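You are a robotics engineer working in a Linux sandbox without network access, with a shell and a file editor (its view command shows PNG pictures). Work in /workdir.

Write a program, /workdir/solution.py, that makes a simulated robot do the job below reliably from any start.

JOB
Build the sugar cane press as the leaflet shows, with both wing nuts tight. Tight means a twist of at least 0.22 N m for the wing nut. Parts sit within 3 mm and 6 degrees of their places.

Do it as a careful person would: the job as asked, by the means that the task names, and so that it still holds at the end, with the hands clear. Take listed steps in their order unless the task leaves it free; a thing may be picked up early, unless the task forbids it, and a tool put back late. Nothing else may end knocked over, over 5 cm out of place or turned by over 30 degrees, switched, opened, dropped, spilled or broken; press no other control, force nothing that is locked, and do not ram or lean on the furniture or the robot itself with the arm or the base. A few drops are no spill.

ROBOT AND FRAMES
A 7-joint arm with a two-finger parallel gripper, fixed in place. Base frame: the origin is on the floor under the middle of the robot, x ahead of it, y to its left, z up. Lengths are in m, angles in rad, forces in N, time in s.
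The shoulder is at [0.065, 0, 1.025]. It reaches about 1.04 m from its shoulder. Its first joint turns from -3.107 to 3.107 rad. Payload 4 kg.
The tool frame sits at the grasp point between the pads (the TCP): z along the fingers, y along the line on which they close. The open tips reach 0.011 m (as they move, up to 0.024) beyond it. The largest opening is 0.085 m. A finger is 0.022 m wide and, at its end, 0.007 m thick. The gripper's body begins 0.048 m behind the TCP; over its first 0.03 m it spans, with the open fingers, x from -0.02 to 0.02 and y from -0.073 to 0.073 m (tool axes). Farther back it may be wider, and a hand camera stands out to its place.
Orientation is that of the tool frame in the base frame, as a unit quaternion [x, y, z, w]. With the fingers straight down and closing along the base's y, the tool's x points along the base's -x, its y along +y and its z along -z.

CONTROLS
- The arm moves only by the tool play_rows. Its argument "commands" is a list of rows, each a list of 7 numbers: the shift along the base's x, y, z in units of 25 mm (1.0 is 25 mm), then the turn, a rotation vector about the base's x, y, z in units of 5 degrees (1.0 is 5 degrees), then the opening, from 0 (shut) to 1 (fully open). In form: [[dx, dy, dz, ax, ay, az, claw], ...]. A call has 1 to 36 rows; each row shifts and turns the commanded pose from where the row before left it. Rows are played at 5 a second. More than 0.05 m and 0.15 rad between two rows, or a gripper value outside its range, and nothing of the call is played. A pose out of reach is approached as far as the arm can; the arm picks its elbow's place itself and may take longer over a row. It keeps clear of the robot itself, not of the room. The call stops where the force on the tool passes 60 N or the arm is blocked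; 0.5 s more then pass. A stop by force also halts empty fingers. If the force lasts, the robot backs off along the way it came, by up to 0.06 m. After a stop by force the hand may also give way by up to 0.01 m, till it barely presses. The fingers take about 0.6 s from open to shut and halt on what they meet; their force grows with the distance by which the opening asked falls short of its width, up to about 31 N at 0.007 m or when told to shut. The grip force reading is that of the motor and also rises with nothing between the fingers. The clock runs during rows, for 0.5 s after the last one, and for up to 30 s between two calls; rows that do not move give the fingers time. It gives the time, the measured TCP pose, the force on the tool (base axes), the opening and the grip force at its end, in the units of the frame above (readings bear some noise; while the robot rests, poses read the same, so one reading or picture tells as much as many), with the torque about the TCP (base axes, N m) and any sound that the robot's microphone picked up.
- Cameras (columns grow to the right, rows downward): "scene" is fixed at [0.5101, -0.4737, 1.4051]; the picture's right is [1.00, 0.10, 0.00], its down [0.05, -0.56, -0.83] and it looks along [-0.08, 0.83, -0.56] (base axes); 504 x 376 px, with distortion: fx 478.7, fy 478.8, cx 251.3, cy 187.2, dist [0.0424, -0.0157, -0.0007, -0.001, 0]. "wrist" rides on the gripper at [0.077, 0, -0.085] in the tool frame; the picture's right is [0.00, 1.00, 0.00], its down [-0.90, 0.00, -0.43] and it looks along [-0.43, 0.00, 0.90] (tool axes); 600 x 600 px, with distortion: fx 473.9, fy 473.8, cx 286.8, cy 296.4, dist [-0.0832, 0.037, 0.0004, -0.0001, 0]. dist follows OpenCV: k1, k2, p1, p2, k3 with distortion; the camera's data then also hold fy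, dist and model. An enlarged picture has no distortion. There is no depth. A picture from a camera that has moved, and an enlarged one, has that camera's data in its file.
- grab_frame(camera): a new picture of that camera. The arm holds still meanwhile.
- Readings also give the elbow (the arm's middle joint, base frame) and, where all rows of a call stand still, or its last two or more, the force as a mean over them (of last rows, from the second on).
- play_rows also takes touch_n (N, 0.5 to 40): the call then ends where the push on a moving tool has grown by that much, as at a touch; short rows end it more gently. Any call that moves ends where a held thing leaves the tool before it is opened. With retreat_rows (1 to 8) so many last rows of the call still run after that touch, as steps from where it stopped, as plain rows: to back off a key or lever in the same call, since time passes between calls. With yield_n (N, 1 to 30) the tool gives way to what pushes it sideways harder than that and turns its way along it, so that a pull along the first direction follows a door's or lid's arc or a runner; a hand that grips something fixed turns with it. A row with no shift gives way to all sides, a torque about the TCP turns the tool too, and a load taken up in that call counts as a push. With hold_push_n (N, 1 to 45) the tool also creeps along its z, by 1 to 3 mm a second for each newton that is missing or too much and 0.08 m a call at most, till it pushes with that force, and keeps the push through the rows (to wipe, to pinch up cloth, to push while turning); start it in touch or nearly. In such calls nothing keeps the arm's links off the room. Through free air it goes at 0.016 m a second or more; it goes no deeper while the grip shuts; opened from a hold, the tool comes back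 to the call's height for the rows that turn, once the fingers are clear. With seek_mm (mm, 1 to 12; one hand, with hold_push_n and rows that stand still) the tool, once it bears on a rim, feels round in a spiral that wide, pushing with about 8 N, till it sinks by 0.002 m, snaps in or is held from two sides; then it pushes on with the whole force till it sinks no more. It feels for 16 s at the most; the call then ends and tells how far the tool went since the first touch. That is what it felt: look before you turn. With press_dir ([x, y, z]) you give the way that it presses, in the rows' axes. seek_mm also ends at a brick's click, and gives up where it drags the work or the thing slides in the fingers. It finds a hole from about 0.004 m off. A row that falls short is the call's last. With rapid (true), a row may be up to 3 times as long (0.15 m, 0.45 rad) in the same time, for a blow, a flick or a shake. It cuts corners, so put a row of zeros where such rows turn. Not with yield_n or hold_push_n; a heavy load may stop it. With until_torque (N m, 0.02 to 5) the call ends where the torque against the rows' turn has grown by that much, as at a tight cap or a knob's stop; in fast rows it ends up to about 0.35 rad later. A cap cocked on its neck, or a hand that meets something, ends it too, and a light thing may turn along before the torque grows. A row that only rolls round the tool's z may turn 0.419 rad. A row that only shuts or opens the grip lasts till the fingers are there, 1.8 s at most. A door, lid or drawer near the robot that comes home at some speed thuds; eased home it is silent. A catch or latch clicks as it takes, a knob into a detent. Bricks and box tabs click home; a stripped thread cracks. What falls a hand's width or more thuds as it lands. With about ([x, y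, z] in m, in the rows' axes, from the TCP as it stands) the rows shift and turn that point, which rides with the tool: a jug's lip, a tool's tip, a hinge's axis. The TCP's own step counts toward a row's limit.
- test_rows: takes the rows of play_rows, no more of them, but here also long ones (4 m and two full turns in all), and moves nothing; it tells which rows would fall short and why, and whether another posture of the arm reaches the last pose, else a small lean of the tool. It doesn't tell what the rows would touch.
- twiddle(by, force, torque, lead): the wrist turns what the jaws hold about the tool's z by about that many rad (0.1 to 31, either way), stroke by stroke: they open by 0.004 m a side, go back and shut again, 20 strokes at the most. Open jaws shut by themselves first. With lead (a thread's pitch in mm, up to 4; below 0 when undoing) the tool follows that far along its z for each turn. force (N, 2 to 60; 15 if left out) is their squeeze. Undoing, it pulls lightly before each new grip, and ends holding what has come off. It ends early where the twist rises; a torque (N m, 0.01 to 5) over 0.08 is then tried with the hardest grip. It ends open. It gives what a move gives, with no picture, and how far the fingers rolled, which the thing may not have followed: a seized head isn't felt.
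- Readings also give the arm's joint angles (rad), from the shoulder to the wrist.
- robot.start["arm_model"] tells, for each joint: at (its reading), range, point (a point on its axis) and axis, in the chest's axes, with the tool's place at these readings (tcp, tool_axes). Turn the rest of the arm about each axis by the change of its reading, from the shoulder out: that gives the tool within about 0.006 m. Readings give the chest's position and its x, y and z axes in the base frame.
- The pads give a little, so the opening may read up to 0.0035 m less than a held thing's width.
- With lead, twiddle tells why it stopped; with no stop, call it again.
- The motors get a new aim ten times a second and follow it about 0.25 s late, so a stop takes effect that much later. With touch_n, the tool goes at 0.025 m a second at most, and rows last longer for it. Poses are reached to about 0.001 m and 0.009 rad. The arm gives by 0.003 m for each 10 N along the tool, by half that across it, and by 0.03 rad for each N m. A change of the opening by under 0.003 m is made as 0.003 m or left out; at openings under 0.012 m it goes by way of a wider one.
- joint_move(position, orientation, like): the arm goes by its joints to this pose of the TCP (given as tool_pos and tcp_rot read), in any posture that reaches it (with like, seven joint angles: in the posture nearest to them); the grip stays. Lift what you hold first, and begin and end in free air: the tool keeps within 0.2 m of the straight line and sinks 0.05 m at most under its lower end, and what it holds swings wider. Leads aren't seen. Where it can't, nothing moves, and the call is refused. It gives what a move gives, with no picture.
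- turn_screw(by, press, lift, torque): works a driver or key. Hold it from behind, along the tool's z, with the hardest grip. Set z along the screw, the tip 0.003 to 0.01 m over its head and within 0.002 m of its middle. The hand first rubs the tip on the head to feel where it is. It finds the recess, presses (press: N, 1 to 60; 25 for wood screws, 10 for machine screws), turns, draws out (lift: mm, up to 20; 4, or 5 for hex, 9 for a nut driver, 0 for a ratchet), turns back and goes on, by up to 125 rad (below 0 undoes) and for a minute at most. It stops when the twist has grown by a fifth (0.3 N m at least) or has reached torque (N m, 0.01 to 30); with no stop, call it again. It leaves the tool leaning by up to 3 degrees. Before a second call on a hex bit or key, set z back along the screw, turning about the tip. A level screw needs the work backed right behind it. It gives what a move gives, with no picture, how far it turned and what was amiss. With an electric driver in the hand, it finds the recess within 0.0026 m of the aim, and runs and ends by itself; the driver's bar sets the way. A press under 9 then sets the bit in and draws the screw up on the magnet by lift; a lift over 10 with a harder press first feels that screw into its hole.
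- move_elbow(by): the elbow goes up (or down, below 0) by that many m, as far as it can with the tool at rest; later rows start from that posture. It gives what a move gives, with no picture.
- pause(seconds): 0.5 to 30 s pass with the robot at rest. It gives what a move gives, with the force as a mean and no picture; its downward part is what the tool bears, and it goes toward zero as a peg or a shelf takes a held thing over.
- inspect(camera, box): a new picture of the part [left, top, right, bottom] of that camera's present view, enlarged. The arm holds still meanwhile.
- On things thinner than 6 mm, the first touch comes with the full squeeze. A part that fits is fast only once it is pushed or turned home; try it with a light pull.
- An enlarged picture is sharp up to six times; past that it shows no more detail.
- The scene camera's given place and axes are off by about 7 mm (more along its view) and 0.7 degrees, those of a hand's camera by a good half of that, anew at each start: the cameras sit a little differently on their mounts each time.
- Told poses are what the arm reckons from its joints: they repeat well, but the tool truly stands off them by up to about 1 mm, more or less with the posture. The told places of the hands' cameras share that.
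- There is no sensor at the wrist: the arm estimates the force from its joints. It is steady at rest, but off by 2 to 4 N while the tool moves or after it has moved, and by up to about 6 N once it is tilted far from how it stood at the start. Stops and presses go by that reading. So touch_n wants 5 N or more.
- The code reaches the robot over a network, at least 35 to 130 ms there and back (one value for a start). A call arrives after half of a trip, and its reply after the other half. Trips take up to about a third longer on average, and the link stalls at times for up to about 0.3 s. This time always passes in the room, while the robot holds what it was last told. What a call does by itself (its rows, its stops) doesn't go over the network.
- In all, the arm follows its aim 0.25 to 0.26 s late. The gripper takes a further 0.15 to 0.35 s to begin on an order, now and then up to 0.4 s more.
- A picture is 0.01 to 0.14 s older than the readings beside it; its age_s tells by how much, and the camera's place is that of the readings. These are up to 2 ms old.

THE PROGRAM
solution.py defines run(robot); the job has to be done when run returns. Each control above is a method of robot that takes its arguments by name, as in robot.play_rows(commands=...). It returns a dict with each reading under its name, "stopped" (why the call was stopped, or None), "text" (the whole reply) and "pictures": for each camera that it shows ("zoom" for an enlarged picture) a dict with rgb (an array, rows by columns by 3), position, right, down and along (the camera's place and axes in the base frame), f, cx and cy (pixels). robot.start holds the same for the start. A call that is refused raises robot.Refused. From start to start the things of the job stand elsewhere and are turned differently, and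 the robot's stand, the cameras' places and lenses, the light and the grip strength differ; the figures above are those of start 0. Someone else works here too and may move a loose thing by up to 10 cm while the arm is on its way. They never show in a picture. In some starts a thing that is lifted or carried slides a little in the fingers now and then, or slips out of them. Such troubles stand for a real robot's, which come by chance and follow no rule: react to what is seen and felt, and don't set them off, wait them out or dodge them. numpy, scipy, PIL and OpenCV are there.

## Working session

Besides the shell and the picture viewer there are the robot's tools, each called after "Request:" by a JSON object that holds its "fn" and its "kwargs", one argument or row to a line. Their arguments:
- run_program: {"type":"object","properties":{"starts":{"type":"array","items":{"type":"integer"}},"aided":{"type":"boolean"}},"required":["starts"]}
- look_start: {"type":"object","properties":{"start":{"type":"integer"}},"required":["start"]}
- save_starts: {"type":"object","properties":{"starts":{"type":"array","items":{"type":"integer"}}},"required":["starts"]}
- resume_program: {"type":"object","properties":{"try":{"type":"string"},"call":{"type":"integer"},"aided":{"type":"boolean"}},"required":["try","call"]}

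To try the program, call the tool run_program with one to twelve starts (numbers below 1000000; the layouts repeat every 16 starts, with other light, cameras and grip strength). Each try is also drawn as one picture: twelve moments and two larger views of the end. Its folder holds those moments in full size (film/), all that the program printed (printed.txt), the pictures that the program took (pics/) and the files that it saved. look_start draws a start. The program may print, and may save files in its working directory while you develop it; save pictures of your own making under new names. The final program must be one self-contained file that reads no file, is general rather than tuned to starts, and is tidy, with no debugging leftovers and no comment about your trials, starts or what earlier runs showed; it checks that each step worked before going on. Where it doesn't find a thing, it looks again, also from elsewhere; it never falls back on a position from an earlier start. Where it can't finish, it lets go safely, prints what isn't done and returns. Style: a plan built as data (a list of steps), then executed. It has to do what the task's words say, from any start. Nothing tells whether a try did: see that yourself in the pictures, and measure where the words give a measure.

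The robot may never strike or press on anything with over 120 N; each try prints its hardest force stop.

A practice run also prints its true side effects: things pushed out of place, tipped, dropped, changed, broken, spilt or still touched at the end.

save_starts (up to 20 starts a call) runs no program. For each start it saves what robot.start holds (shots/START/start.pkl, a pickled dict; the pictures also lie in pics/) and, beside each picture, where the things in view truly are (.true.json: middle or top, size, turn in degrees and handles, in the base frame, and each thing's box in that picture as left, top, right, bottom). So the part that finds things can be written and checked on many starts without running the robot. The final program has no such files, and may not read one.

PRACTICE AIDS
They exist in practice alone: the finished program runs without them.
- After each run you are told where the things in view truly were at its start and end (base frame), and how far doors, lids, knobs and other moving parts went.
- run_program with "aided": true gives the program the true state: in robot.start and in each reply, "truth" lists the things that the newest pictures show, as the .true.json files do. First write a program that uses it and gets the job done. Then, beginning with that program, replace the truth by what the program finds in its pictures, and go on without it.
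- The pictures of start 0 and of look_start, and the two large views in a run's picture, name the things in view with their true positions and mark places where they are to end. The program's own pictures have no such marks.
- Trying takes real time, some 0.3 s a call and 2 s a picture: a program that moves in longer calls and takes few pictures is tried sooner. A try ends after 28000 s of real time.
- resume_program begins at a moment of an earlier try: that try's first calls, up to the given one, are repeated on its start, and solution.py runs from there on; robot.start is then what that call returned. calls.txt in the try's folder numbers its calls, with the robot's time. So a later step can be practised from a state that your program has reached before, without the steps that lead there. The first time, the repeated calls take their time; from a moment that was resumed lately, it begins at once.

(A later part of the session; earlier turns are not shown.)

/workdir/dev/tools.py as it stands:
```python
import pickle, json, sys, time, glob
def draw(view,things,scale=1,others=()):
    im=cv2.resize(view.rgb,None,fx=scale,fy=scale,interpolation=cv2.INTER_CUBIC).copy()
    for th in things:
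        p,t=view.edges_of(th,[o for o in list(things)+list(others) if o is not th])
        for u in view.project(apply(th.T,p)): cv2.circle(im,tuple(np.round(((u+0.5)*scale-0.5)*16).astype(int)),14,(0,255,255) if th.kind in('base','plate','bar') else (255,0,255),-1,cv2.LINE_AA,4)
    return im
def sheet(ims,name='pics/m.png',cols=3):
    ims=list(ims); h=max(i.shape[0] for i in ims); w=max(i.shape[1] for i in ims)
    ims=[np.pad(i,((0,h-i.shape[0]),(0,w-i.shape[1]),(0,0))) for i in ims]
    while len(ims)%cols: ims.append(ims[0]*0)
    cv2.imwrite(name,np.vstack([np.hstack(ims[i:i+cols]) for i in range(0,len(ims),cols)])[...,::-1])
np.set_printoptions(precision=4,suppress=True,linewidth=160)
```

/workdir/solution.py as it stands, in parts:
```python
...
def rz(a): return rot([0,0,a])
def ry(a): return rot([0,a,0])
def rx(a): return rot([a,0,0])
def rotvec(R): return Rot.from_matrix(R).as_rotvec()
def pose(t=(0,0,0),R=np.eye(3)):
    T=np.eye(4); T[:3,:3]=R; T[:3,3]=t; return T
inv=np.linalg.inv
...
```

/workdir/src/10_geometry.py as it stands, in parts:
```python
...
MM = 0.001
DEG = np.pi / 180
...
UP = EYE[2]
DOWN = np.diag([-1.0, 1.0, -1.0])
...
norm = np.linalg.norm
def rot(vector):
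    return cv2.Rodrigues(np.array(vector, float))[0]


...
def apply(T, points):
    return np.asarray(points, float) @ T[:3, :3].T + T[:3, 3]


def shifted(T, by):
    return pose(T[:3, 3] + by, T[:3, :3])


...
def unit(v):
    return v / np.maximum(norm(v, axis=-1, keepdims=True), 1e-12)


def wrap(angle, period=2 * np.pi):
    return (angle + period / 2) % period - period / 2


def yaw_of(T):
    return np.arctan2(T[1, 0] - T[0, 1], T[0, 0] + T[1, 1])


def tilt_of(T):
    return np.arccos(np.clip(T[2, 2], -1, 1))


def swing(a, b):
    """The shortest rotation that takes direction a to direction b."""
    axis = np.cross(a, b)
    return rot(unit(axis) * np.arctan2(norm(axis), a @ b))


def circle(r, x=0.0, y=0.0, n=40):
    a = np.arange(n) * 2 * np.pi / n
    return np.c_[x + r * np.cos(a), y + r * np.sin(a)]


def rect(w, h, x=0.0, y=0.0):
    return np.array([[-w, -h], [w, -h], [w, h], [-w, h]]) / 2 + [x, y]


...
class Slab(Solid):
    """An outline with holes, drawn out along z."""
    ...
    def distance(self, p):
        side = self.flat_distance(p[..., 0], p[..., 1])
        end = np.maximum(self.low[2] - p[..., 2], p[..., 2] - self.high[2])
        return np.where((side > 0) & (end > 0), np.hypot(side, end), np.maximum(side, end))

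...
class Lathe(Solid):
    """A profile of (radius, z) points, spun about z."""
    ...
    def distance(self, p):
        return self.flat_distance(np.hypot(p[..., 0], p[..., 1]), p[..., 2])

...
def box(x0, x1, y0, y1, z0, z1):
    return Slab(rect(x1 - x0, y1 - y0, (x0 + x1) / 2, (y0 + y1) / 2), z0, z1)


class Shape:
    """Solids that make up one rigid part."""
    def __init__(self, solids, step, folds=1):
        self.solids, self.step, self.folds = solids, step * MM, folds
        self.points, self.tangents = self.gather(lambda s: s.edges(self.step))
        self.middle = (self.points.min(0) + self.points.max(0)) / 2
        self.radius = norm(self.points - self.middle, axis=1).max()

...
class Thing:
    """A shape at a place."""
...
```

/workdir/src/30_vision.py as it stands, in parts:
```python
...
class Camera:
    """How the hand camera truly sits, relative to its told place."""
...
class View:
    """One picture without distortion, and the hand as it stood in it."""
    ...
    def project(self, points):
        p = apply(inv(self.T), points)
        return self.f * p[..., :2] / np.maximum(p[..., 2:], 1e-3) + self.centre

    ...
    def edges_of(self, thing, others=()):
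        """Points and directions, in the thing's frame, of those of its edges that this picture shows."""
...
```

```bash
cd /workdir && cat > src/20_shapes.py <<'E'
# ---------------------------------------------------------------- the kit and the hand (mm)
KING, LEFT, RIGHT = (0, 15.55), (-31.11, -15.55), (31.11, -15.55)
AXLES, STUDS = (KING, LEFT, RIGHT), ((-92, 0), (92, 0))


def gear_outline():
    angles = (np.arange(16)[:, None] * 22.5 + [-7.7, -2.45, 2.45, 7.7]).ravel() * DEG
    return np.tile([19, 24.35, 24.35, 19], 16)[:, None] * np.c_[np.cos(angles), np.sin(angles)]


def plate_outline():
    half = [(106, 15), (52, 15), (52, 34), (-52, 34), (-52, 15), (-106, 15)]
    return half + [(-x, -y) for x, y in half]


def peg(x, y, *profile):
    return Lathe([(0, profile[0][1]), *profile, (0, profile[-1][1])], pose([x, y, 0]))


WING = [(7.1, 2.3), (12, 4), (19, 14), (17.9, 21.6), (12, 21.6), (6.6, 11.9)]
BORES = [circle(10.8, *at) for at in AXLES]
SHAPES = {
    "base": Shape([box(-125, 125, -62, 62, 0, 7.9), Slab(rect(223.4, 111.8), 7.9, 32.4, [rect(131.8, 100)]),
                   Slab(rect(131.8, 100), 7.9, 28.6, BORES), box(-11, 11, -82, -56, 24, 31)]
                  + [peg(*at, (9.5, 32.4), (9.5, 99), (4, 99), (4, 125)) for at in STUDS], 3),
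    "bush": Shape([Lathe([(7.3, 0), (9.2, 0), (10.4, 1.2), (10.4, 11.6), (15, 11.6), (15, 19.6), (8.85, 19.6),
                          (7.3, 18.1)])], 1.5, 0),
    "roller": Shape([peg(0, 0, (5.5, 0), (6.9, 1.5), (6.9, 18), (20.7, 18), (20.7, 78), (6.9, 78), (6.9, 100)),
                     Slab(rect(9.3, 9.3), 100, 128)], 2, 4),
    "plate": Shape([Slab(plate_outline(), 0, 12, BORES + [circle(4.63, *at, 20) for at in STUDS])], 3),
    "nut": Shape([Lathe([(4.3, 0), (8.45, 0), (8.45, 11.9), (4.3, 11.9)])]
                 + [Slab(WING, -1.65, 1.65, frame=pose(R=rz(a) @ rx(np.pi / 2))) for a in (0, np.pi)], 1.2, 2),
    "gear": Shape([Slab(gear_outline(), 0, 12, [rect(10.23, 10.23)])], 1.5, 4),
    "bar": Shape([box(-124, 124, -8, 8, 20, 30), peg(0, 0, (13, 0), (13, 20))]
                 + [peg(x, 0, (10.9, 30), (10.9, 65), (6, 70)) for x in (-113, 113)], 3, 2),
}


def fingertip(gap):
    """How far the tips reach beyond the TCP at this opening."""
    return np.interp(gap, [0.013, 0.030, 0.047, 0.068, 0.085], [0.0243, 0.0237, 0.022, 0.0173, 0.011])


def hand_boxes(gap):
    """The hand in the tool frame, as boxes; the first four are the fingers."""
    g, tip = gap / 2 / MM, fingertip(gap) / MM
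    right = [(-11, 11, g, g + 7.5, tip - 38, tip), (-8, 8, g + 7.5, g + 14, tip - 40, tip - 7),
             (-14, 14, g, g + 31, tip - 60, tip - 39)]
    pairs = [b for x0, x1, y0, y1, z0, z1 in right for b in ((x0, x1, y0, y1, z0, z1), (x0, x1, -y1, -y0, z0, z1))]
    return pairs + [(-20, 20, -73, 73, -106, -48), (-56, -32, -16, 16, -124, -87), (66, 100, -20, 20, -140, -87),
                    (30, 79, -45, 45, -172, -140), (-42, 42, -42, 42, -350, -106)]


@lru_cache(None)
def hand_shape(gap_mm):
    """What the fingers hide from the hand camera."""
    return Shape([box(*(np.array(b) + [-1, 1, -0.3, 0.3, -1, 1])) for b in hand_boxes(gap_mm * MM)[:6]], 50)


@lru_cache(None)
def hand_points(gap_mm):
    """Points on the hand's skin, and the room that each one needs."""
    points, room = [], []
    for n, limits in enumerate(hand_boxes(gap_mm * MM)):
        step = 4.5 if n < 4 else 9 if n < 6 else 16
        axes = [np.linspace(a, b, int((b - a) / step) + 2) for a, b in np.reshape(limits, (3, 2))]
        grid = np.stack(np.meshgrid(*axes, indexing="ij"), -1)
        skin = np.ones(grid.shape[:3], bool)
        skin[1:-1, 1:-1, 1:-1] = False
        points.append(grid[skin] * MM)
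        room.append(np.full(skin.sum(), 0 if n < 4 else 3 * MM if n < 6 else 7 * MM))
    return np.concatenate(points), np.concatenate(room)


E
cat > src/40_arm.py <<'E'
# ---------------------------------------------------------------- the arm
UPPER_ARM, FOREARM, WRIST = 0.4208, 0.3143, 0.3095
NEAREST, FARTHEST = 0.265, 0.722
OPEN = 0.085


class Trouble(Exception):
    """A step did not work out."""


class Arm:
    """Moves the tool, takes pictures and keeps the latest readings."""

    def __init__(self, robot):
        self.robot, self.state, self.asked_gap = robot, robot.start, OPEN
        points = np.array(robot.start["arm_model"]["point"]) + robot.start["chest position"]
        self.shoulder = np.r_[points[0, :2], points[1, 2]]
        self.lens = robot.start["pictures"]["wrist"]
        self.camera = Camera()
        self.mount = inv(self.T) @ View(self.lens, self.camera).told

    @property
    def T(self):
        return pose(self.state["tool_pos"], Rotation.from_quat(self.state["tcp_rot"]).as_matrix())

    @property
    def gap(self):
        return self.state["finger_gap"]

    @property
    def q(self):
        return np.array(self.state["joint angles"])

    def wrist(self, T):
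        return T[:3, 3] - WRIST * T[:3, 2] - self.shoulder

    def joints(self, T):
        """The joint angles for this pose with the elbow up, or None if it is out of reach."""
        w = self.wrist(T)
        if not NEAREST <= norm(w) <= FARTHEST:
            return None
        q1 = np.arctan2(w[1], w[0])
        q4 = np.arccos((w @ w - UPPER_ARM ** 2 - FOREARM ** 2) / (2 * UPPER_ARM * FOREARM))
        q2 = np.arctan2(norm(w[:2]), w[2]) - np.arctan2(FOREARM * np.sin(q4), UPPER_ARM + FOREARM * np.cos(q4))
        M = (rz(q1) @ ry(q2 + q4)).T @ T[:3, :3]
        q5, q6, q7 = -np.arctan2(M[1, 2], M[0, 2]), tilt_of(M), wrap(np.pi - np.arctan2(M[2, 1], -M[2, 0]))
        return np.array([q1, q2, 0, q4, q5, q6, q7]) if 0.3 < q6 < 1.98 and abs(q5) < 2.2 else None

    def within_reach(self, T):
        """The pose, drawn toward the robot or away from it as far as need be."""
        w = self.wrist(T)
        low, high = np.sqrt(np.maximum(np.array([NEAREST + MM, FARTHEST - MM]) ** 2 - w[2] ** 2, 0.01))
        return shifted(T, np.r_[unit(w[:2]) * np.clip(norm(w[:2]), low, high) - w[:2], 0])

    def call(self, control, **arguments):
        self.state = getattr(self.robot, control)(**arguments)
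        return self.state["stopped"]

    def rows(self, poses, step, turn):
        rows, last = [], self.T
        for T in poses:
            shift, spin = T[:3, 3] - last[:3, 3], rotvec(T @ inv(last))
            n = int(np.ceil(max(norm(shift) / step, norm(spin) / turn, 1e-6)))
            rows += [[*(shift / n / 0.025), *(spin / n / (5 * DEG)), self.asked_gap / OPEN]] * n
            last = T
        return np.array(rows).tolist()

    def follow(self, *poses, step=0.04, turn=0.14, **options):
        """Goes through the poses in straight lines; tells why it was stopped, if it was."""
        rows = self.rows(poses, step, turn)
        for i in range(0, len(rows), 36):
            if self.call("play_rows", commands=rows[i:i + 36], **options):
                break
        return self.state["stopped"]

    def jump(self, T):
        """Goes by the joints, which also brings the elbow back up; tells whether it could."""
        try:
            return not self.call("joint_move", position=T[:3, 3].tolist(), like=self.joints(T).tolist(),
                                 orientation=Rotation.from_matrix(T[:3, :3]).as_quat().tolist())
        except self.robot.Refused:
            return False

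    def grip(self, gap):
        self.asked_gap = float(np.clip(gap, 0, OPEN))
        self.call("play_rows", commands=[[0, 0, 0, 0, 0, 0, self.asked_gap / OPEN]])

    def look(self, point=None, radius=0.0):
        """A picture from the hand camera: the whole view, or enlarged round a point."""
        lens, size = self.lens, np.array(self.lens["rgb"].shape[1::-1])
        half, middle = size.min() / 2, size / 2
        if point is not None:
            p = apply(inv(self.T @ self.mount @ self.camera.error), point)
            flat = p[:2] / max(p[2], 0.02)
            r2 = min(flat @ flat, 1.0)
            half = np.clip(lens["f"] * radius / max(p[2], 0.02), size.min() / 12, half)
            middle = lens["f"] * flat * (1 + lens["dist"][0] * r2 + lens["dist"][1] * r2 * r2) + [lens["cx"], lens["cy"]]
            middle = np.clip(middle, half, size - half)
        reply = self.robot.inspect(camera="wrist", box=[*(middle - half).tolist(), *(middle + half).tolist()])
        return View(reply["pictures"]["zoom"], self.camera, Thing("hand", self.T, hand_shape(round(self.gap / MM))))


E
cat > dev/build.py <<'E'
import sys,glob
# usage: build.py [extra files...]  -> solution.py ; 'upto=NN' limits the sources
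args=sys.argv[1:]; upto=99
if args and args[0].startswith('upto='): upto=int(args.pop(0)[5:])
src=[f for f in sorted(glob.glob('/workdir/src/*.py')) if int(f.split('/')[-1][:2])<=upto]
txt=''.join(open(f).read() for f in src).rstrip()+'\n'
for f in args: txt+='\n\n'+open(f).read()
open('/workdir/solution.py','w').write(txt); compile(txt,'solution.py','exec'); print(len(txt.splitlines()),'lines')
E
cat > dev/env.py <<'E'
import glob as _g
for _f in sorted(_g.glob('/workdir/src/*.py'))+['/workdir/dev/tools.py']: exec(compile(open(_f).read(),_f,'exec'))
E
python3 - <<'E'
exec(open('dev/env.py').read())
s=pickle.load(open('shots/1/start.pkl','rb'))
class R: start=s
a=Arm(R); print(a.shoulder,a.joints(a.T),a.q,a.mount, len(hand_points(40)[0]))
print({k:(v if k!='rgb' else 0) for k,v in s['pictures']['wrist'].items()})
for i in (3,14,6):
  for t in json.load(open(f'shots/{i}/pics/000_scene.true.json'))['things']: print(i,t['name'],t['centre'],t['yaw'],t['tilt'],t['foot_top_z'])
E
```

```text
[ 0.0602 -0.0001  1.025 ] [1.1856 0.252  0.     1.4202 0.0008 1.4713 1.9559] [ 1.166  0.251 -0.023  1.419  0.007  1.471  1.953] [[-0.0001 -0.9026 -0.4305  0.0765]
 [ 1.     -0.0002  0.0001  0.0006]
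 [-0.0001 -0.4305  0.9026 -0.0857]
 [ 0.      0.      0.      1.    ]] 1534
{'position': array([0.1406, 0.3871, 1.1769]), 'right': array([ 0.0001,  1.    , -0.0018]), 'down': array([0.9027, 0.0007, 0.4305]), 'along': array([ 0.4305, -0.0018, -0.9027]), 'f': 473.9, 'cx': 286.8, 'cy': 296.4, 'fy': 473.8, 'dist': array([-0.0832,  0.037 ,  0.0004, -0.0001,  0.    ]), 'model': 'radial', 'age_s': 0.042, 'rgb': 0}
3 red press base [0.4, 0.357, 0.817] -45.0 0 [0.752, 0.883]
3 brass bush [-0.002, 0.525, 0.762] -54.0 0 [0.752, 0.771]
3 brass bush [0.077, 0.588, 0.762] -28.0 0 [0.752, 0.771]
3 fluted roller [0.171, 0.569, 0.816] -12.0 0 [0.752, 0.88]
3 iron gear [0.664, 0.025, 0.758] -129.0 0 [0.752, 0.764]
3 brass bush [0.104, 0.644, 0.762] 134.0 0 [0.752, 0.771]
3 brass bush [0.103, 0.534, 0.762] 117.0 0 [0.752, 0.771]
3 fluted roller [0.422, 0.515, 0.816] 125.0 0 [0.752, 0.88]
3 iron gear [0.416, 0.072, 0.758] 167.0 0 [0.752, 0.764]
3 brass bush [0.25, 0.559, 0.762] -49.0 0 [0.752, 0.771]
3 brass bush [0.201, 0.655, 0.762] -148.0 0 [0.752, 0.771]
3 fluted roller [0.327, 0.556, 0.816] -155.0 0 [0.752, 0.88]
3 iron gear [0.538, 0.054, 0.758] 68.0 0 [0.752, 0.764]
3 red top plate [0.647, 0.223, 0.766] -45.0 0 [0.76, 0.772]
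3 turning bar [0.293, 0.251, 0.787] -45.0 0 [0.752, 0.822]
3 wing nut [0.567, 0.374, 0.76] 37.0 90 [0.752, 0.769]
14 red press base [0.485, -0.08, 0.817] -90.0 0 [0.752, 0.883]
14 brass bush [0.335, 0.257, 0.762] 176.0 0 [0.752, 0.771]
14 brass bush [0.592, 0.025, 0.762] 108.0 0 [0.752, 0.771]
14 fluted roller [0.293, 0.108, 0.816] -160.0 0 [0.752, 0.88]
14 iron gear [0.474, -0.297, 0.758] -90.0 0 [0.752, 0.764]
14 brass bush [0.426, 0.4, 0.75] -137.0 180 [0.74, 0.76]
14 brass bush [0.29, 0.201, 0.762] 125.0 0 [0.752, 0.771]
14 fluted roller [0.423, 0.292, 0.816] -168.0 0 [0.752, 0.88]
14 iron gear [0.432, -0.36, 0.758] 87.0 0 [0.752, 0.764]
14 brass bush [0.556, 0.197, 0.762] 99.0 0 [0.752, 0.771]
14 brass bush [0.51, 0.275, 0.762] -90.0 0 [0.752, 0.771]
14 fluted roller [0.606, 0.112, 0.816] 136.0 0 [0.752, 0.88]
14 iron gear [0.329, -0.291, 0.758] 7.0 0 [0.752, 0.764]
14 red top plate [0.565, -0.35, 0.766] -90.0 0 [0.76, 0.772]
14 turning bar [0.335, -0.08, 0.787] -90.0 0 [0.752, 0.822]
14 wing nut [0.32, -0.364, 0.76] -50.0 90 [0.752, 0.769]
6 red press base [0.486, -0.034, 0.817] -89.0 0 [0.752, 0.883]
6 brass bush [0.285, 0.183, 0.762] -143.0 0 [0.752, 0.771]
6 brass bush [0.294, 0.237, 0.762] 82.0 0 [0.752, 0.771]
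6 fluted roller [0.485, 0.255, 0.816] 171.0 0 [0.752, 0.88]
6 iron gear [0.377, -0.225, 0.758] -142.0 0 [0.752, 0.764]
6 brass bush [0.398, 0.346, 0.762] 57.0 0 [0.752, 0.771]
6 brass bush [0.488, 0.353, 0.762] -4.0 0 [0.752, 0.771]
6 fluted roller [0.567, 0.389, 0.816] -23.0 0 [0.752, 0.88]
6 iron gear [0.277, -0.257, 0.756] -135.0 26 [0.735, 0.776]
6 brass bush [0.542, 0.3, 0.762] 156.0 0 [0.752, 0.771]
6 brass bush [0.613, 0.246, 0.762] -46.0 0 [0.752, 0.771]
6 fluted roller [0.562, 0.151, 0.816] 128.0 0 [0.752, 0.88]
6 iron gear [0.43, -0.406, 0.758] -104.0 0 [0.752, 0.764]
6 red top plate [0.568, -0.303, 0.766] -89.0 0 [0.76, 0.772]
6 turning bar [0.336, -0.036, 0.787] -89.0 0 [0.752, 0.822]
6 wing nut [0.597, -0.045, 0.76] -144.0 90 [0.752, 0.769]
```

```bash
cd /workdir && python3 - <<'E'
exec(open('dev/env.py').read())
P=pickle.load(open('runs/009_start0/pics.pkl','rb')); cam=Camera(); cam.error=pickle.load(open('dev/cam0.pkl','rb'))
print(cam.error)
B=P[0]['B']; out=[]
for k,z in ((1,0.0),(4,0.0),(0,0.0),(2,0.0)):
    v=View(P[k],cam)
    u,w=np.meshgrid(np.arange(-0.5,0.5,0.001),np.arange(0.2,-0.27,-0.001))
    X=apply(B,np.stack([u,w,0*u+z],-1)); im=cv2.remap(v.rgb,v.project(X).astype('f4'),None,cv2.INTER_LINEAR)
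    for j in range(-9,10): im[:,int((j/20+0.5)/0.001)]//=(2 if j else 9)
    for j in range(-5,4): im[int((0.2-j/20)/0.001)]//=(2 if j else 9)
    out.append(im)
sheet(out,cols=2)
E
ls runs/006_start0/pics | wc -l; python3 - <<'E'
import pickle
P=pickle.load(open('/workdir/runs/006_start0/pics.pkl','rb')); print([(i,p['tag']) for i,p in enumerate(P)])
E
```

```text
[[ 1.     -0.0034 -0.0007  0.0003]
 [ 0.0034  1.      0.0022 -0.0052]
 [ 0.0007 -0.0022  1.      0.0032]
 [ 0.      0.      0.      1.    ]]
88
[(0, 'base'), (1, 'base'), (2, 'base'), (3, 'base'), (4, 'base'), (5, 'base'), (6, 'base'), (7, 'base'), (8, 'base'), (9, 'base'), (10, 'base'), (11, 'base'), (12, 'plate'), (13, 'plate'), (14, 'gear'), (15, 'gear'), (16, 'gear'), (17, 'gear'), (18, 'nut'), (19, 'nut'), (20, 'nut'), (21, 'nut'), (22, 'nut'), (23, 'bar'), (24, 'bar'), (25, 'bar'), (26, 'bar'), (27, 'bar'), (28, 'bush'), (29, 'bush'), (30, 'bush'), (31, 'roller'), (32, 'roller'), (33, 'rack'), (34, 'rack'), (35, 'rack'), (36, 'fingers'), (37, 'fingers'), (38, 'fingers'), (39, 'fingers'), (40, 'hand'), (41, 'hand')]
```

View /workdir/pics/m.png

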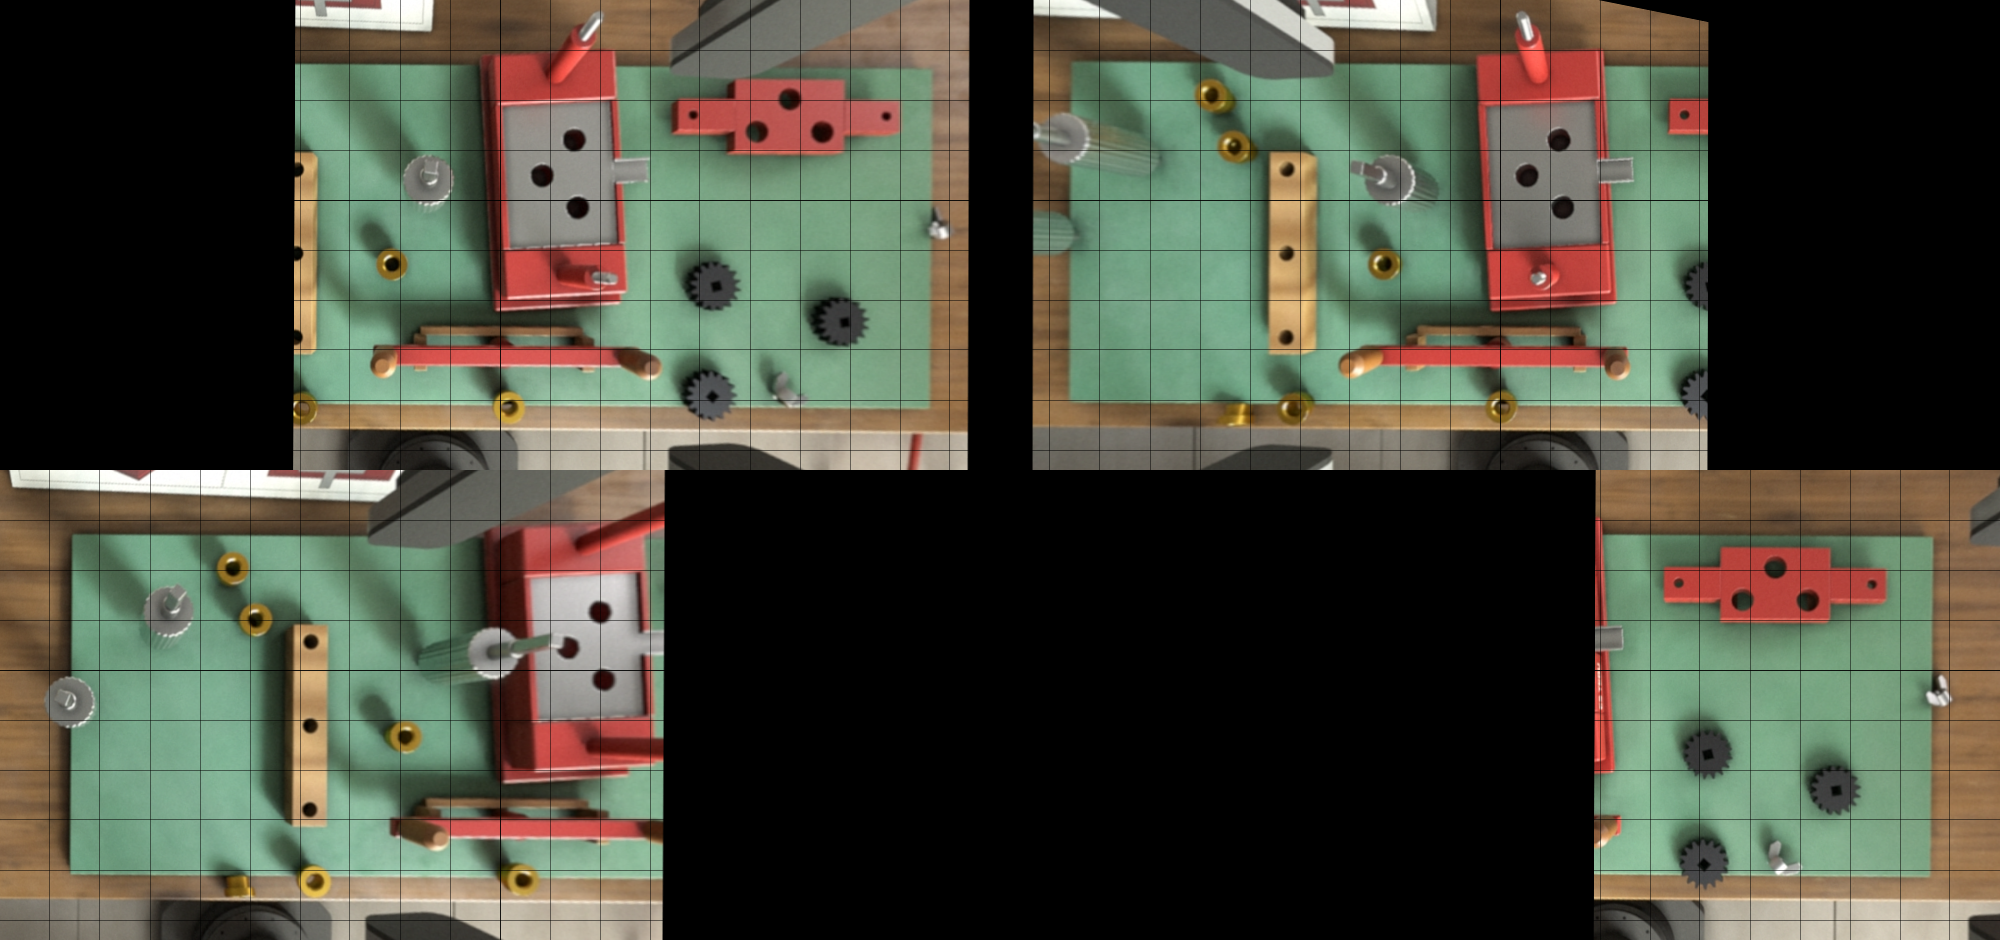

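```bash
cd /workdir && python3 - <<'E'
exec(open('dev/env.py').read())
P=pickle.load(open('runs/006_start0/pics.pkl','rb')); cam=Camera(); cam.error=pickle.load(open('dev/cam0.pkl','rb'))
B=pickle.load(open('runs/009_start0/pics.pkl','rb'))[0]['B']@pose([0,-0.035,0])
H=Shape([box(-86,-74,-131,-90,0,26),box(74,86,-131,-90,0,26),box(-80,80,-99,-90,0,12),box(-206,-174,-116,76,0,20)],3)
th=Thing('h',B,H)
sheet([draw(View(P[k],cam),[th]) for k in (23,24,25,26,27,33)])
E
```

```text
(no output)
```

View /workdir/pics/m.png

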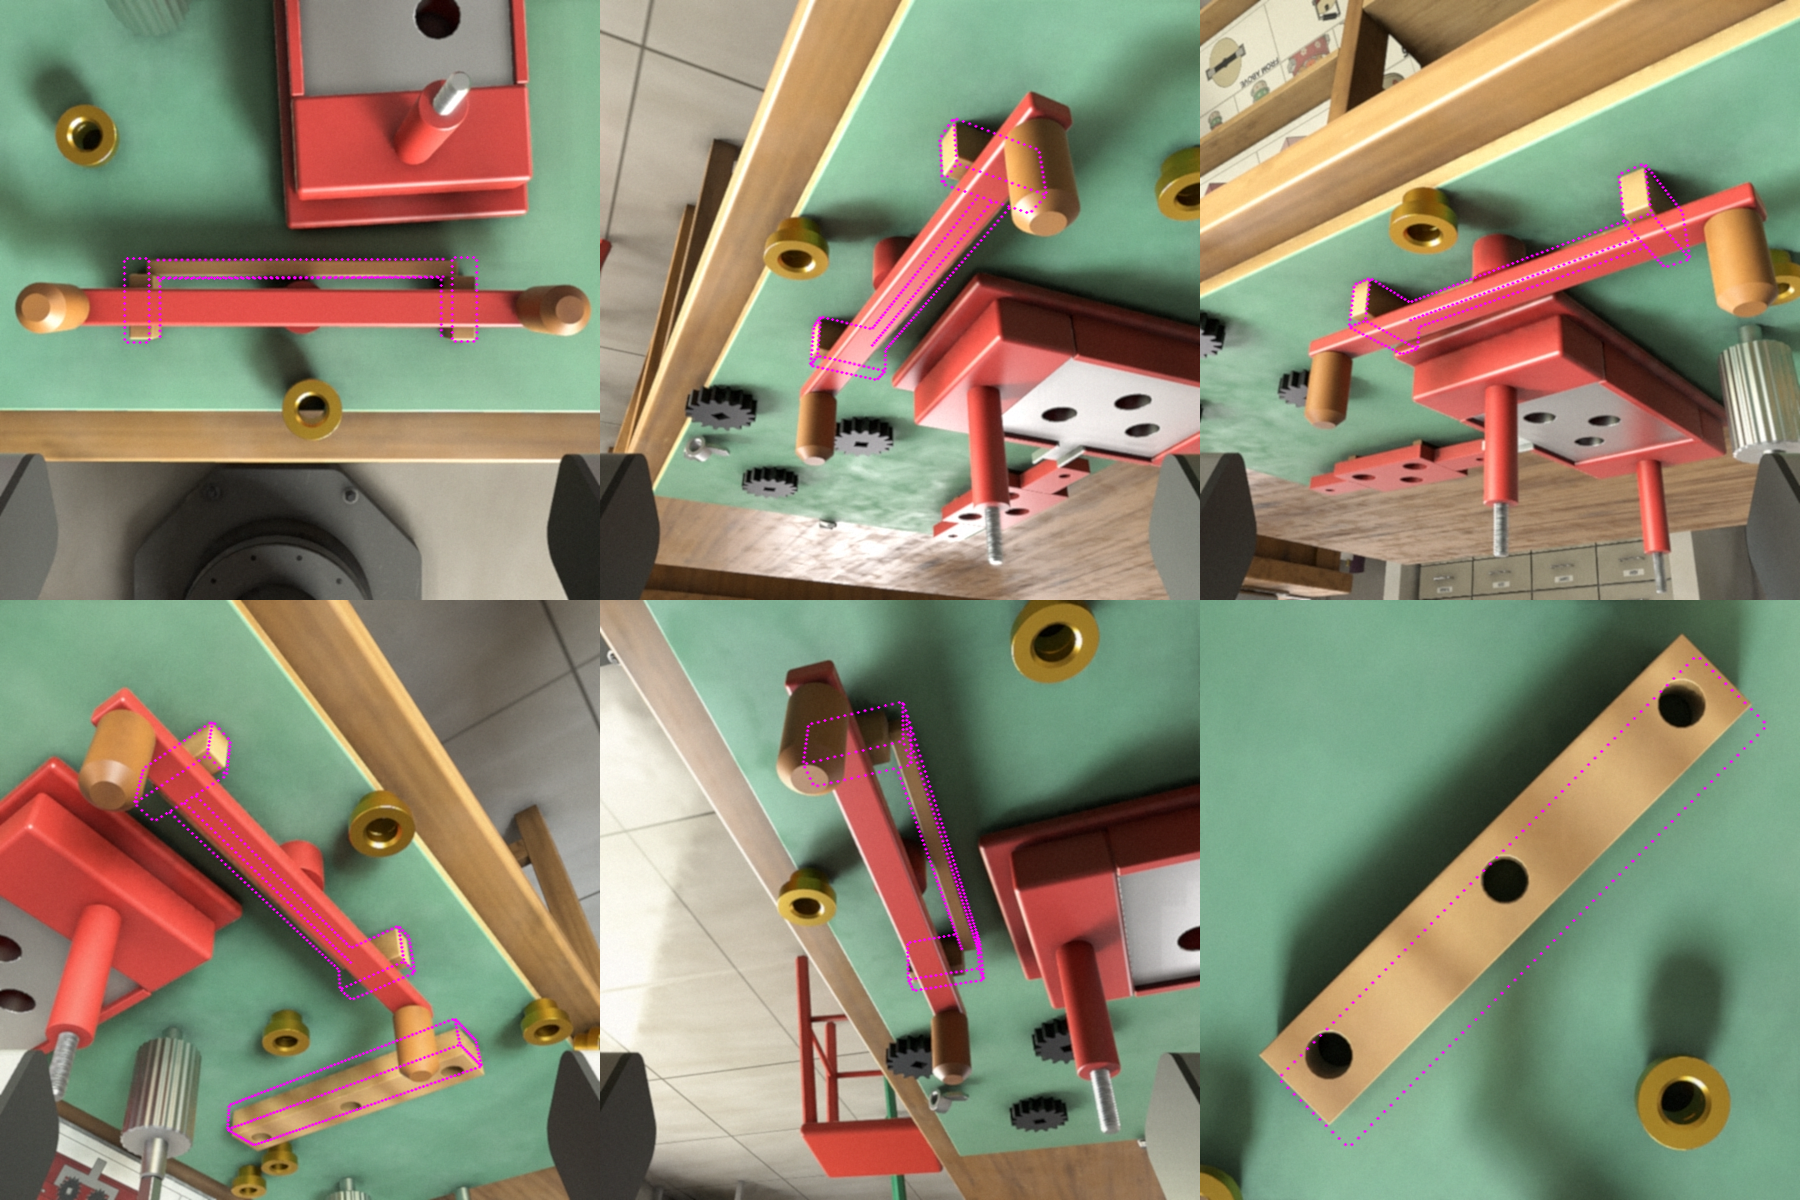

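```bash
cd /workdir && python3 - <<'E'
s=open('src/20_shapes.py').read()
s=s.replace('''(-113, 113)], 3, 2),
}''','''(-113, 113)], 3, 2),
    "board": Shape([box(-430, 430, -170, 170, -12, 0)], 8, 2),
    "holders": Shape([Slab(rect(32.4, 192, -200, -20), 0, 20, [circle(7.4, -200, y, 20) for y in (-100, -20, 60)]),
                      box(-86, -74, -131, -99, 0, 20), box(74, 86, -131, -99, 0, 20), box(-74, 74, -99, -91, 0, 8),
                      box(190, 350, 101, 129, 0, 8)], 4),
}''')
open('src/20_shapes.py','w').write(s)
s=open('src/40_arm.py').read()
s=s.replace('''        """The joint angles for this pose with the elbow up, or None if it is out of reach."""
        w = self.wrist(T)
        if not NEAREST <= norm(w) <= FARTHEST:
            return None
        q1 = np.arctan2(w[1], w[0])
        q4 = np.arccos((w @ w - UPPER_ARM ** 2 - FOREARM ** 2) / (2 * UPPER_ARM * FOREARM))
''','''        """The joint angles for this pose with the elbow up."""
        w = self.wrist(T)
        q1 = np.arctan2(w[1], w[0])
        q4 = np.arccos(np.clip((w @ w - UPPER_ARM ** 2 - FOREARM ** 2) / (2 * UPPER_ARM * FOREARM), -1, 1))
''')
s=s.replace('''        return np.array([q1, q2, 0, q4, q5, q6, q7]) if 0.3 < q6 < 1.98 and abs(q5) < 2.2 else None
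''','''        return np.array([q1, q2, 0, q4, q5, q6, q7])

    def reaches(self, T):
        q = self.joints(T)
        return NEAREST <= norm(self.wrist(T)) <= FARTHEST and 0.35 < q[5] < 1.95 and abs(q[4]) < 1.9 and abs(q[6]) < 2.9
''')
s=s.replace("- w[2] ** 2, 0.01))","- w[2] ** 2, 0.04))").replace("NEAREST, FARTHEST = 0.265, 0.722","NEAREST, FARTHEST = 0.26, 0.722")
open('src/40_arm.py','w').write(s)
E
cat > src/50_bench.py <<'E'
# ---------------------------------------------------------------- the bench, and ways across it
BOARD_THICKNESS = 0.012
SLACK = {"board": 1 * MM, "holders": 2 * MM, "leaflet": 8 * MM, "base": 0.5 * MM}


class Bench:
    """What stands where on the table."""

    def __init__(self, board):
        self.board = board
        self.fixed = [board, Thing("holders", board.T)]
        self.loose, self.built = [], []

    @property
    def top(self):
        return self.board.T[2, 3]

    @property
    def things(self):
        return self.fixed + self.built + self.loose

    def around(self, thing):
        """The things that could hide some of this one."""
        return [t for t in self.things if t is not thing and t is not self.board
                and norm(t.middle - thing.middle) < t.shape.radius + thing.shape.radius + 0.1]

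    def room(self, points, need=0.0, skip=(), enough=0.03):
        """How far the points keep from everything, beyond what they need."""
        need = np.broadcast_to(need, len(points))
        least = min(enough, (points[:, 2] - need).min() - (self.top - BOARD_THICKNESS) - SLACK["board"])
        for thing in self.things:
            if thing not in skip:
                slack = SLACK.get(thing.kind, 2.5 * MM if thing in self.loose else 0.5 * MM)
                own = apply(inv(thing.T), points)
                outside = np.maximum(thing.shape.low - own, own - thing.shape.high).max(1)
                near = outside - need - slack < least
                if near.any():
                    least = min(least, (thing.shape.distance(own[near]) - need[near]).min() - slack)
        return least

    def hand_room(self, T, gap, skip=(), enough=0.03):
        points, need = hand_points(round(gap / MM))
        return self.room(apply(T, points), need, skip, enough)


def lean_and_heading(T):
    lean = swing(-UP, T[:3, 2])
    return rotvec(lean), yaw_of(lean.T @ T[:3, :3] @ DOWN)


def tool_pose(at, heading, lean=(0, 0, 0)):
    return pose(at, rot(lean) @ rz(heading) @ DOWN)


def crossing(arm, start, goal):
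    """Poses from the start to the goal, turning whichever way keeps the last joint inside its range."""
    (lean0, heading0), (lean1, heading1) = lean_and_heading(start), lean_and_heading(goal)
    shift, ways = goal[:3, 3] - start[:3, 3], []
    for turn in wrap(heading1 - heading0) + np.array([0, -2, 2]) * np.pi:
        n = int(max(norm(shift) / 0.036, np.hypot(turn, norm(lean1 - lean0)) / 0.125)) + 1
        way = [arm.within_reach(tool_pose(start[:3, 3] + s * shift, heading0 + s * turn, lean0 + s * (lean1 - lean0)))
               for s in np.linspace(0, 1, n + 1)]
        end = arm.q[6] + wrap(np.diff([arm.joints(T)[6] for T in [arm.T, *way]])).sum()
        ways.append((abs(end), way))
    return min(ways, key=lambda w: w[0])[1]


def column(arm, T, height):
    """Poses from this one straight up to that height, as far as the reach allows."""
    n = int(np.ceil((height - T[2, 3]) / 0.036))
    return [arm.within_reach(shifted(T, UP * (height - T[2, 3]) * i / n)) for i in range(1, n + 1)]


def route(arm, bench, goal, load=np.zeros((0, 3))):
    """The lowest way up, across and down to the goal that keeps the hand and its load clear."""
    start, best = arm.T, (-np.inf, None)
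    points, need = hand_points(round(max(arm.gap, arm.asked_gap) / MM))
    points, need = np.r_[points[::2], load], np.r_[need[::2], np.zeros(len(load))]
    for height in max(start[2, 3], goal[2, 3]) + np.arange(0, 0.33, 0.03):
        up, down = column(arm, start, height), column(arm, goal, height)[::-1]
        way = up + crossing(arm, ([start] + up)[-1], (down + [goal])[0])[1:-1] + down
        spare = 0.0
        for T in way:
            aside = min(norm((T - end)[:2, 3]) + 0.05 * norm(rotvec(T @ inv(end))) for end in (start, goal))
            wanted = min(0.025, 0.5 * aside - 0.004)
            spare = min(spare, bench.room(apply(T, points), need, enough=wanted) - wanted)
        if spare > best[0]:
            best = spare, way + [goal]
        if spare >= 0:
            break
    return best[1]


# ---------------------------------------------------------------- grips
# For each kind: the height of the grip on its axis, the width there, how far the tips pass that height (mm),
# and the hand's headings on it (degrees; none for a round place).
GRIPS = {
    "bush": [(15.6, 30, 3, None)],
    "roller": [(119, 9.3, 9, (0, 90, 180, 270)), (52, 41, 10, None)],
    "plate": [(6, 68, 4, (0, 180))],
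    "nut": [(15.5, 38, 7, (90, 270))],
    "gear": [(6, 48.1, 3.5, np.arange(16) * 22.5 + 11.25)],
    "bar": [(25, 16, 4, (0, 180))],
}
PLAY = 5 * MM


class Grip:
    """A way to hold a part: the tool's pose in the part's frame, and the width between the pads."""

    def __init__(self, height, width, depth, heading, pitch, aside=0.0):
        R = rz(heading) @ ry(pitch) @ DOWN
        self.width, self.pitch = width, pitch
        self.T = pose(UP * height + R @ [aside, 0, depth - fingertip(width)], R)


def way_out(T):
    """The direction nearest to straight up in which the open fingers slide off a part."""
    return unit(UP - T[2, 1] * T[:3, 1])


def fits(arm, bench, T, width, part, play=PLAY):
    """Whether the hand can come to this pose, shut on the part there and leave again."""
    poses = [shifted(T, way_out(T) * d) for d in (0, 0.012, 0.03)]
    return (arm.reaches(T) and arm.reaches(poses[-1])
            and all(bench.hand_room(P, width + 2 * play, enough=0) >= 0 for P in poses)
            and bench.hand_room(T, width, skip=[part], enough=0) >= 0)


E
sed -i 's/        self.middle = (self.points.min(0) + self.points.max(0)) \/ 2/        self.low, self.high = self.points.min(0), self.points.max(0)\n        self.middle = (self.low + self.high) \/ 2/' src/10_geometry.py
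cat > dev/xlib.py <<'E'
import pickle, time, os
np.set_printoptions(precision=2,suppress=True,linewidth=170)
KINDS={'red press base':'base','brass bush':'bush','fluted roller':'roller','iron gear':'gear','red top plate':'plate','turning bar':'bar','wing nut':'nut'}
def from_truth(t):
    k=KINDS[t['name']]; R=rz(t['yaw']*DEG); sh=SHAPES[k]
    th=Thing(k,pose(np.array(t['centre'])-R@sh.middle,R)); th.tilt=t['tilt']
    if k=='base': th.T[2,3]=0.758
    return th
def show(T): return f"{T[:3,3]*1000} yaw {yaw_of(T)/DEG:.1f} lean {rotvec(swing(UP,T[:3,2]))[:2]/DEG}"
def draw(view,things,others=()):
    im=view.rgb.copy()
    for th in things:
        p,t=view.edges_of(th,[o for o in list(things)+list(others) if o is not th])
        for u in view.project(apply(th.T,p)): cv2.circle(im,tuple(np.round(u*16).astype(int)),14,(0,255,255) if th.kind in('base','plate','bar') else (255,0,255),-1,cv2.LINE_AA,4)
    return im
NSAVE=[0]
def snap(view,things,tag,others=()):
    NSAVE[0]+=1; cv2.imwrite(f'v{NSAVE[0]:03d}_{tag}.jpg',draw(view,things,others)[...,::-1])
def nearest(seat,T,folds):
    d=yaw_of(inv(seat)@T)
    return seat@pose(R=rz(d-wrap(d,2*np.pi/folds) if folds else d))
class X:
    def __init__(s,robot):
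        s.r=robot; s.arm=Arm(robot); s.views=[]
        ths=[from_truth(t) for t in robot.start['truth'] if t['name'] in KINDS]
        pl=[t for t in ths if t.kind=='plate'][0]
        B=pl.T@pose([-0.27,-0.115,0]); B[2,3]=0.752
        s.bench=Bench(Thing('board',B)); s.base=[t for t in ths if t.kind=='base'][0]
        s.bench.built=[s.base]; s.bench.loose=[t for t in ths if t is not s.base]; s.hold=None
    def save(s,name):
        a=s.arm; d=dict(s.__dict__); d.pop('r'); d.pop('arm'); d.pop('views')
        pack=lambda t:(t.kind,t.T,getattr(t,'tilt',0))
        st=dict(arm={k:v for k,v in a.__dict__.items() if k not in('robot','state','camera')},err=a.camera.error,B=s.bench.board.T,built=[pack(t) for t in s.bench.built],loose=[pack(t) for t in s.bench.loose],hold=s.hold and pack(s.hold),width=getattr(s,'width',0))
        pickle.dump(st,open(name+'.pkl','wb')); print('SAVED',name,'t',a.state['time_s'])
    @classmethod
    def load(c,robot,f):
        st=pickle.load(open(f,'rb')); s=c.__new__(c); s.r=robot; s.views=[]
        a=s.arm=Arm.__new__(Arm); a.__dict__.update(st['arm']); a.robot=robot; a.state=robot.start; a.camera=Camera(); a.camera.error=st['err']
        def un(p): t=Thing(p[0],p[1]); t.tilt=p[2]; return t
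        s.bench=Bench(Thing('board',st['B'])); s.bench.built=[un(p) for p in st['built']]; s.bench.loose=[un(p) for p in st['loose']]; s.base=s.bench.built[0]; s.hold=st['hold'] and un(st['hold']); s.width=st['width']
        return s
    def say(s,tag):
        st=s.arm.state; print(f"  [{st['time_s']:.1f}] {tag}: z {st['tool_pos'][2]*1000:.1f} F {np.array(st['ft_force'])} M {np.array(st['ft_torque'])} gap {st['finger_gap']*1000:.1f} gf {st['grip_force']} q3 {s.arm.q[2]:.2f} q7 {s.arm.q[6]:.2f} stop={st['stopped']}", {k:v for k,v in st.items() if k in('sound','sounds')} or '')
    def go(s,T):
        load=apply(s.hold.T,s.hold.shape.points[::3]) if s.hold else np.zeros((0,3))
        if s.arm.follow(*route(s.arm,s.bench,T,load)): s.say('travel')
    def look(s,th,r=None,tag=''):
        v=s.arm.look(th.middle,r or th.shape.radius*1.25+0.004); s.views.append((tag,th.kind,th.T.copy(),v.rgb,v.f,v.centre,v.told,s.arm.T,s.arm.gap,s.arm.camera.error)); return v
    def dump(s): pickle.dump(s.views,open('views.pkl','wb'))
    def calibrate(s):
        a=s.arm; c=s.base.middle; az=np.arctan2(c[1],c[0]-0.06); V=[]
        T=a.T; T[2,3]=1.1; a.follow(T)
        for h,p in ((60,35),(140,20),(220,-15),(300,25)):
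            R=rz(az+h*DEG)@ry(-(p-25.4)*DEG)@DOWN
            T=a.within_reach(pose(c-0.3*R@a.mount[:3,2]-R@a.mount[:3,3],R))
            print(h,a.reaches(T),a.joints(T))
            if not V: a.jump(T)
            else: s.go(T)
            V.append(s.look(s.base,0.15,'cal'))
        fit(s.base,V,(12,6,3,1.5),camera=a.camera); print('cal',s.base.score,show(s.base.T),a.camera.error[:3,3]*1000,rotvec(a.camera.error)/DEG)
        for v in V: snap(v,[s.base],'cal')
    def plan(s,part,seat,pitches=(0,)):
        h,w,d,hs=GRIPS[part.kind][0]; out=[]; f=part.shape.folds
        for hd in (hs if hs is not None else range(0,360,15)):
          for p in pitches:
            g=Grip(h*MM,w*MM,d*MM,hd*DEG,p*DEG); T=part.T@g.T
            if not fits(s.arm,s.bench,T,g.width,part): continue
            for k in range(f or 24):
                S=seat@pose(R=rz(k*2*np.pi/(f or 24)))
                out.append((abs(s.arm.joints(T)[6])*0.5+abs(abs(s.arm.joints(S@g.T)[6])-1.2)+abs(p)*0.1,g,S))
        for c,g,S in sorted(out,key=lambda o:o[0]):
            if fits(s.arm,s.bench,S@g.T,g.width,part,3*MM): return g,S
        print('NO PLAN',len(out))
    def pick(s,part,g,squeeze=0):
        a=s.arm; a.asked_gap=min(OPEN,g.width+2*PLAY); V=[]; T0=part.T.copy()
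        for up,reach in ((0.10,(6,3,1.5)),(0.035,(2,1))):
            T=part.T@g.T; H=a.within_reach(shifted(T,way_out(T)*up))
            s.go(H) if up>0.05 else a.follow(H)
            V.append(s.look(part,tag='pick')); fit(part,V,reach,s.bench.around(part))
            print(' look',part.kind,f'{part.score:.2f}',show(inv(T0)@part.T))
        snap(V[-1],[part],'pick')
        T=part.T@g.T; a.follow(T,step=0.005,touch_n=10); s.say('down'); print('  err',show(inv(T)@a.T))
        a.grip(squeeze); s.say('grip'); s.width=g.width
        s.hold=Thing(part.kind,inv(a.T)@part.T); s.bench.loose.remove(part)
        a.follow(shifted(a.T,way_out(T)*0.03),step=0.015); s.say('lift')
    def inhand(s,tag='hand',reach=(3,1.5,0.8)):
        a=s.arm; th=Thing(s.hold.kind,a.T@s.hold.T); v=s.look(th,tag=tag); fit(th,[v],reach)
        new=inv(a.T)@th.T; print(' inhand',f'{th.score:.2f}','shift in tool',(apply(new,th.shape.middle)-s.hold.middle)*1000,'turn',rotvec(new@inv(s.hold.T))/DEG); s.hold.T=new; snap(v,[th],tag); return th
    def aim(s,S,entry,target,seat_of,r,at):
        a=s.arm; T=shifted(S,UP*(entry+0.012))@inv(s.hold.T); T=shifted(T,T[:3,:3]@[-0.03,-0.02,0]); s.go(T)
        held=s.inhand(); T0=target.T.copy()
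        v=a.look(at,r); s.views.append(('aim',target.kind,target.T.copy(),v.rgb,v.f,v.centre,v.told,a.T,a.gap,a.camera.error))
        fit(target,[v],(3,1.5,0.8),[held]+s.bench.around(target),sure=(.01,.01,1e-5,1e-4,1e-4,.1)); print(' target',f'{target.score:.2f}',show(inv(T0)@target.T)); snap(v,[target],'aim',[held]+s.bench.around(target))
        return nearest(seat_of(),held.T,held.shape.folds)
    def insert(s,S,entry,off=(0,0,0),touch=8,over=0.002):
        a=s.arm; T=shifted(S@inv(s.hold.T),np.array(off)*MM)
        a.follow(shifted(T,UP*(entry+0.010))); a.follow(shifted(T,UP*(entry+0.002)),step=0.004); print('  above',(a.T[:3,3]-T[:3,3])*1000); s.say('above')
        a.follow(shifted(T,-UP*over),step=0.002,touch_n=touch); s.say('lowered'); print('  left',(a.T[:3,3]-T[:3,3])*1000)
        return a.T[2,3]-T[2,3]
    def release(s,S,play=0.003,look=True):
        a=s.arm; a.grip(s.width+2*play); s.say('open'); th=Thing(s.hold.kind,S); s.hold=None
        a.follow(shifted(a.T,way_out(a.T)*0.05),step=0.02); s.say('away'); s.bench.built.append(th)
        if look:
            v=s.look(th,tag='check'); fit(th,[v],(3,1.5,0.8),s.bench.around(th)); print(' CHECK',th.kind,f'{th.score:.2f}',show(inv(S)@th.T)); snap(v,[th],'check',s.bench.around(th))
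        return th
    def seat(s,at,z,yaw=0): return s.base.T@pose([at[0]*MM,at[1]*MM,z*MM],rz(yaw*DEG))
    def next(s,kind): return min((t for t in s.bench.loose if t.kind==kind),key=lambda t:t.tilt+norm(t.middle[:2]))
E
cat > dev/x1.py <<'E'
def run(robot):
    x=X(robot); x.calibrate(); x.save('cal')
    try:
        for kind,z,entry,offs in (('bush',17,0.0116,((0,0,0),(1,0,0),(0,1.5,0))),('roller',18.6,0.018,((0,0,0),(1,0,0),(0,2,0)))):
            for at,yaw,off in zip(AXLES,(0,11.25,11.25),offs):
                p=x.next(kind); print('==',kind,at,off); g,S=x.plan(p,x.seat(at,z,yaw)); x.pick(p,g)
                S=x.aim(S,entry,x.base,lambda:x.seat(at,z,yaw),0.07,apply(x.base.T,[0,0,0.03]))
                left=x.insert(S,entry,off)
                if left>0.003: x.insert(S,entry)
                x.release(S)
        x.save('rollers')
    finally: x.dump()
E
python3 dev/build.py dev/xlib.py dev/x1.py
```

```text
805 lines
```

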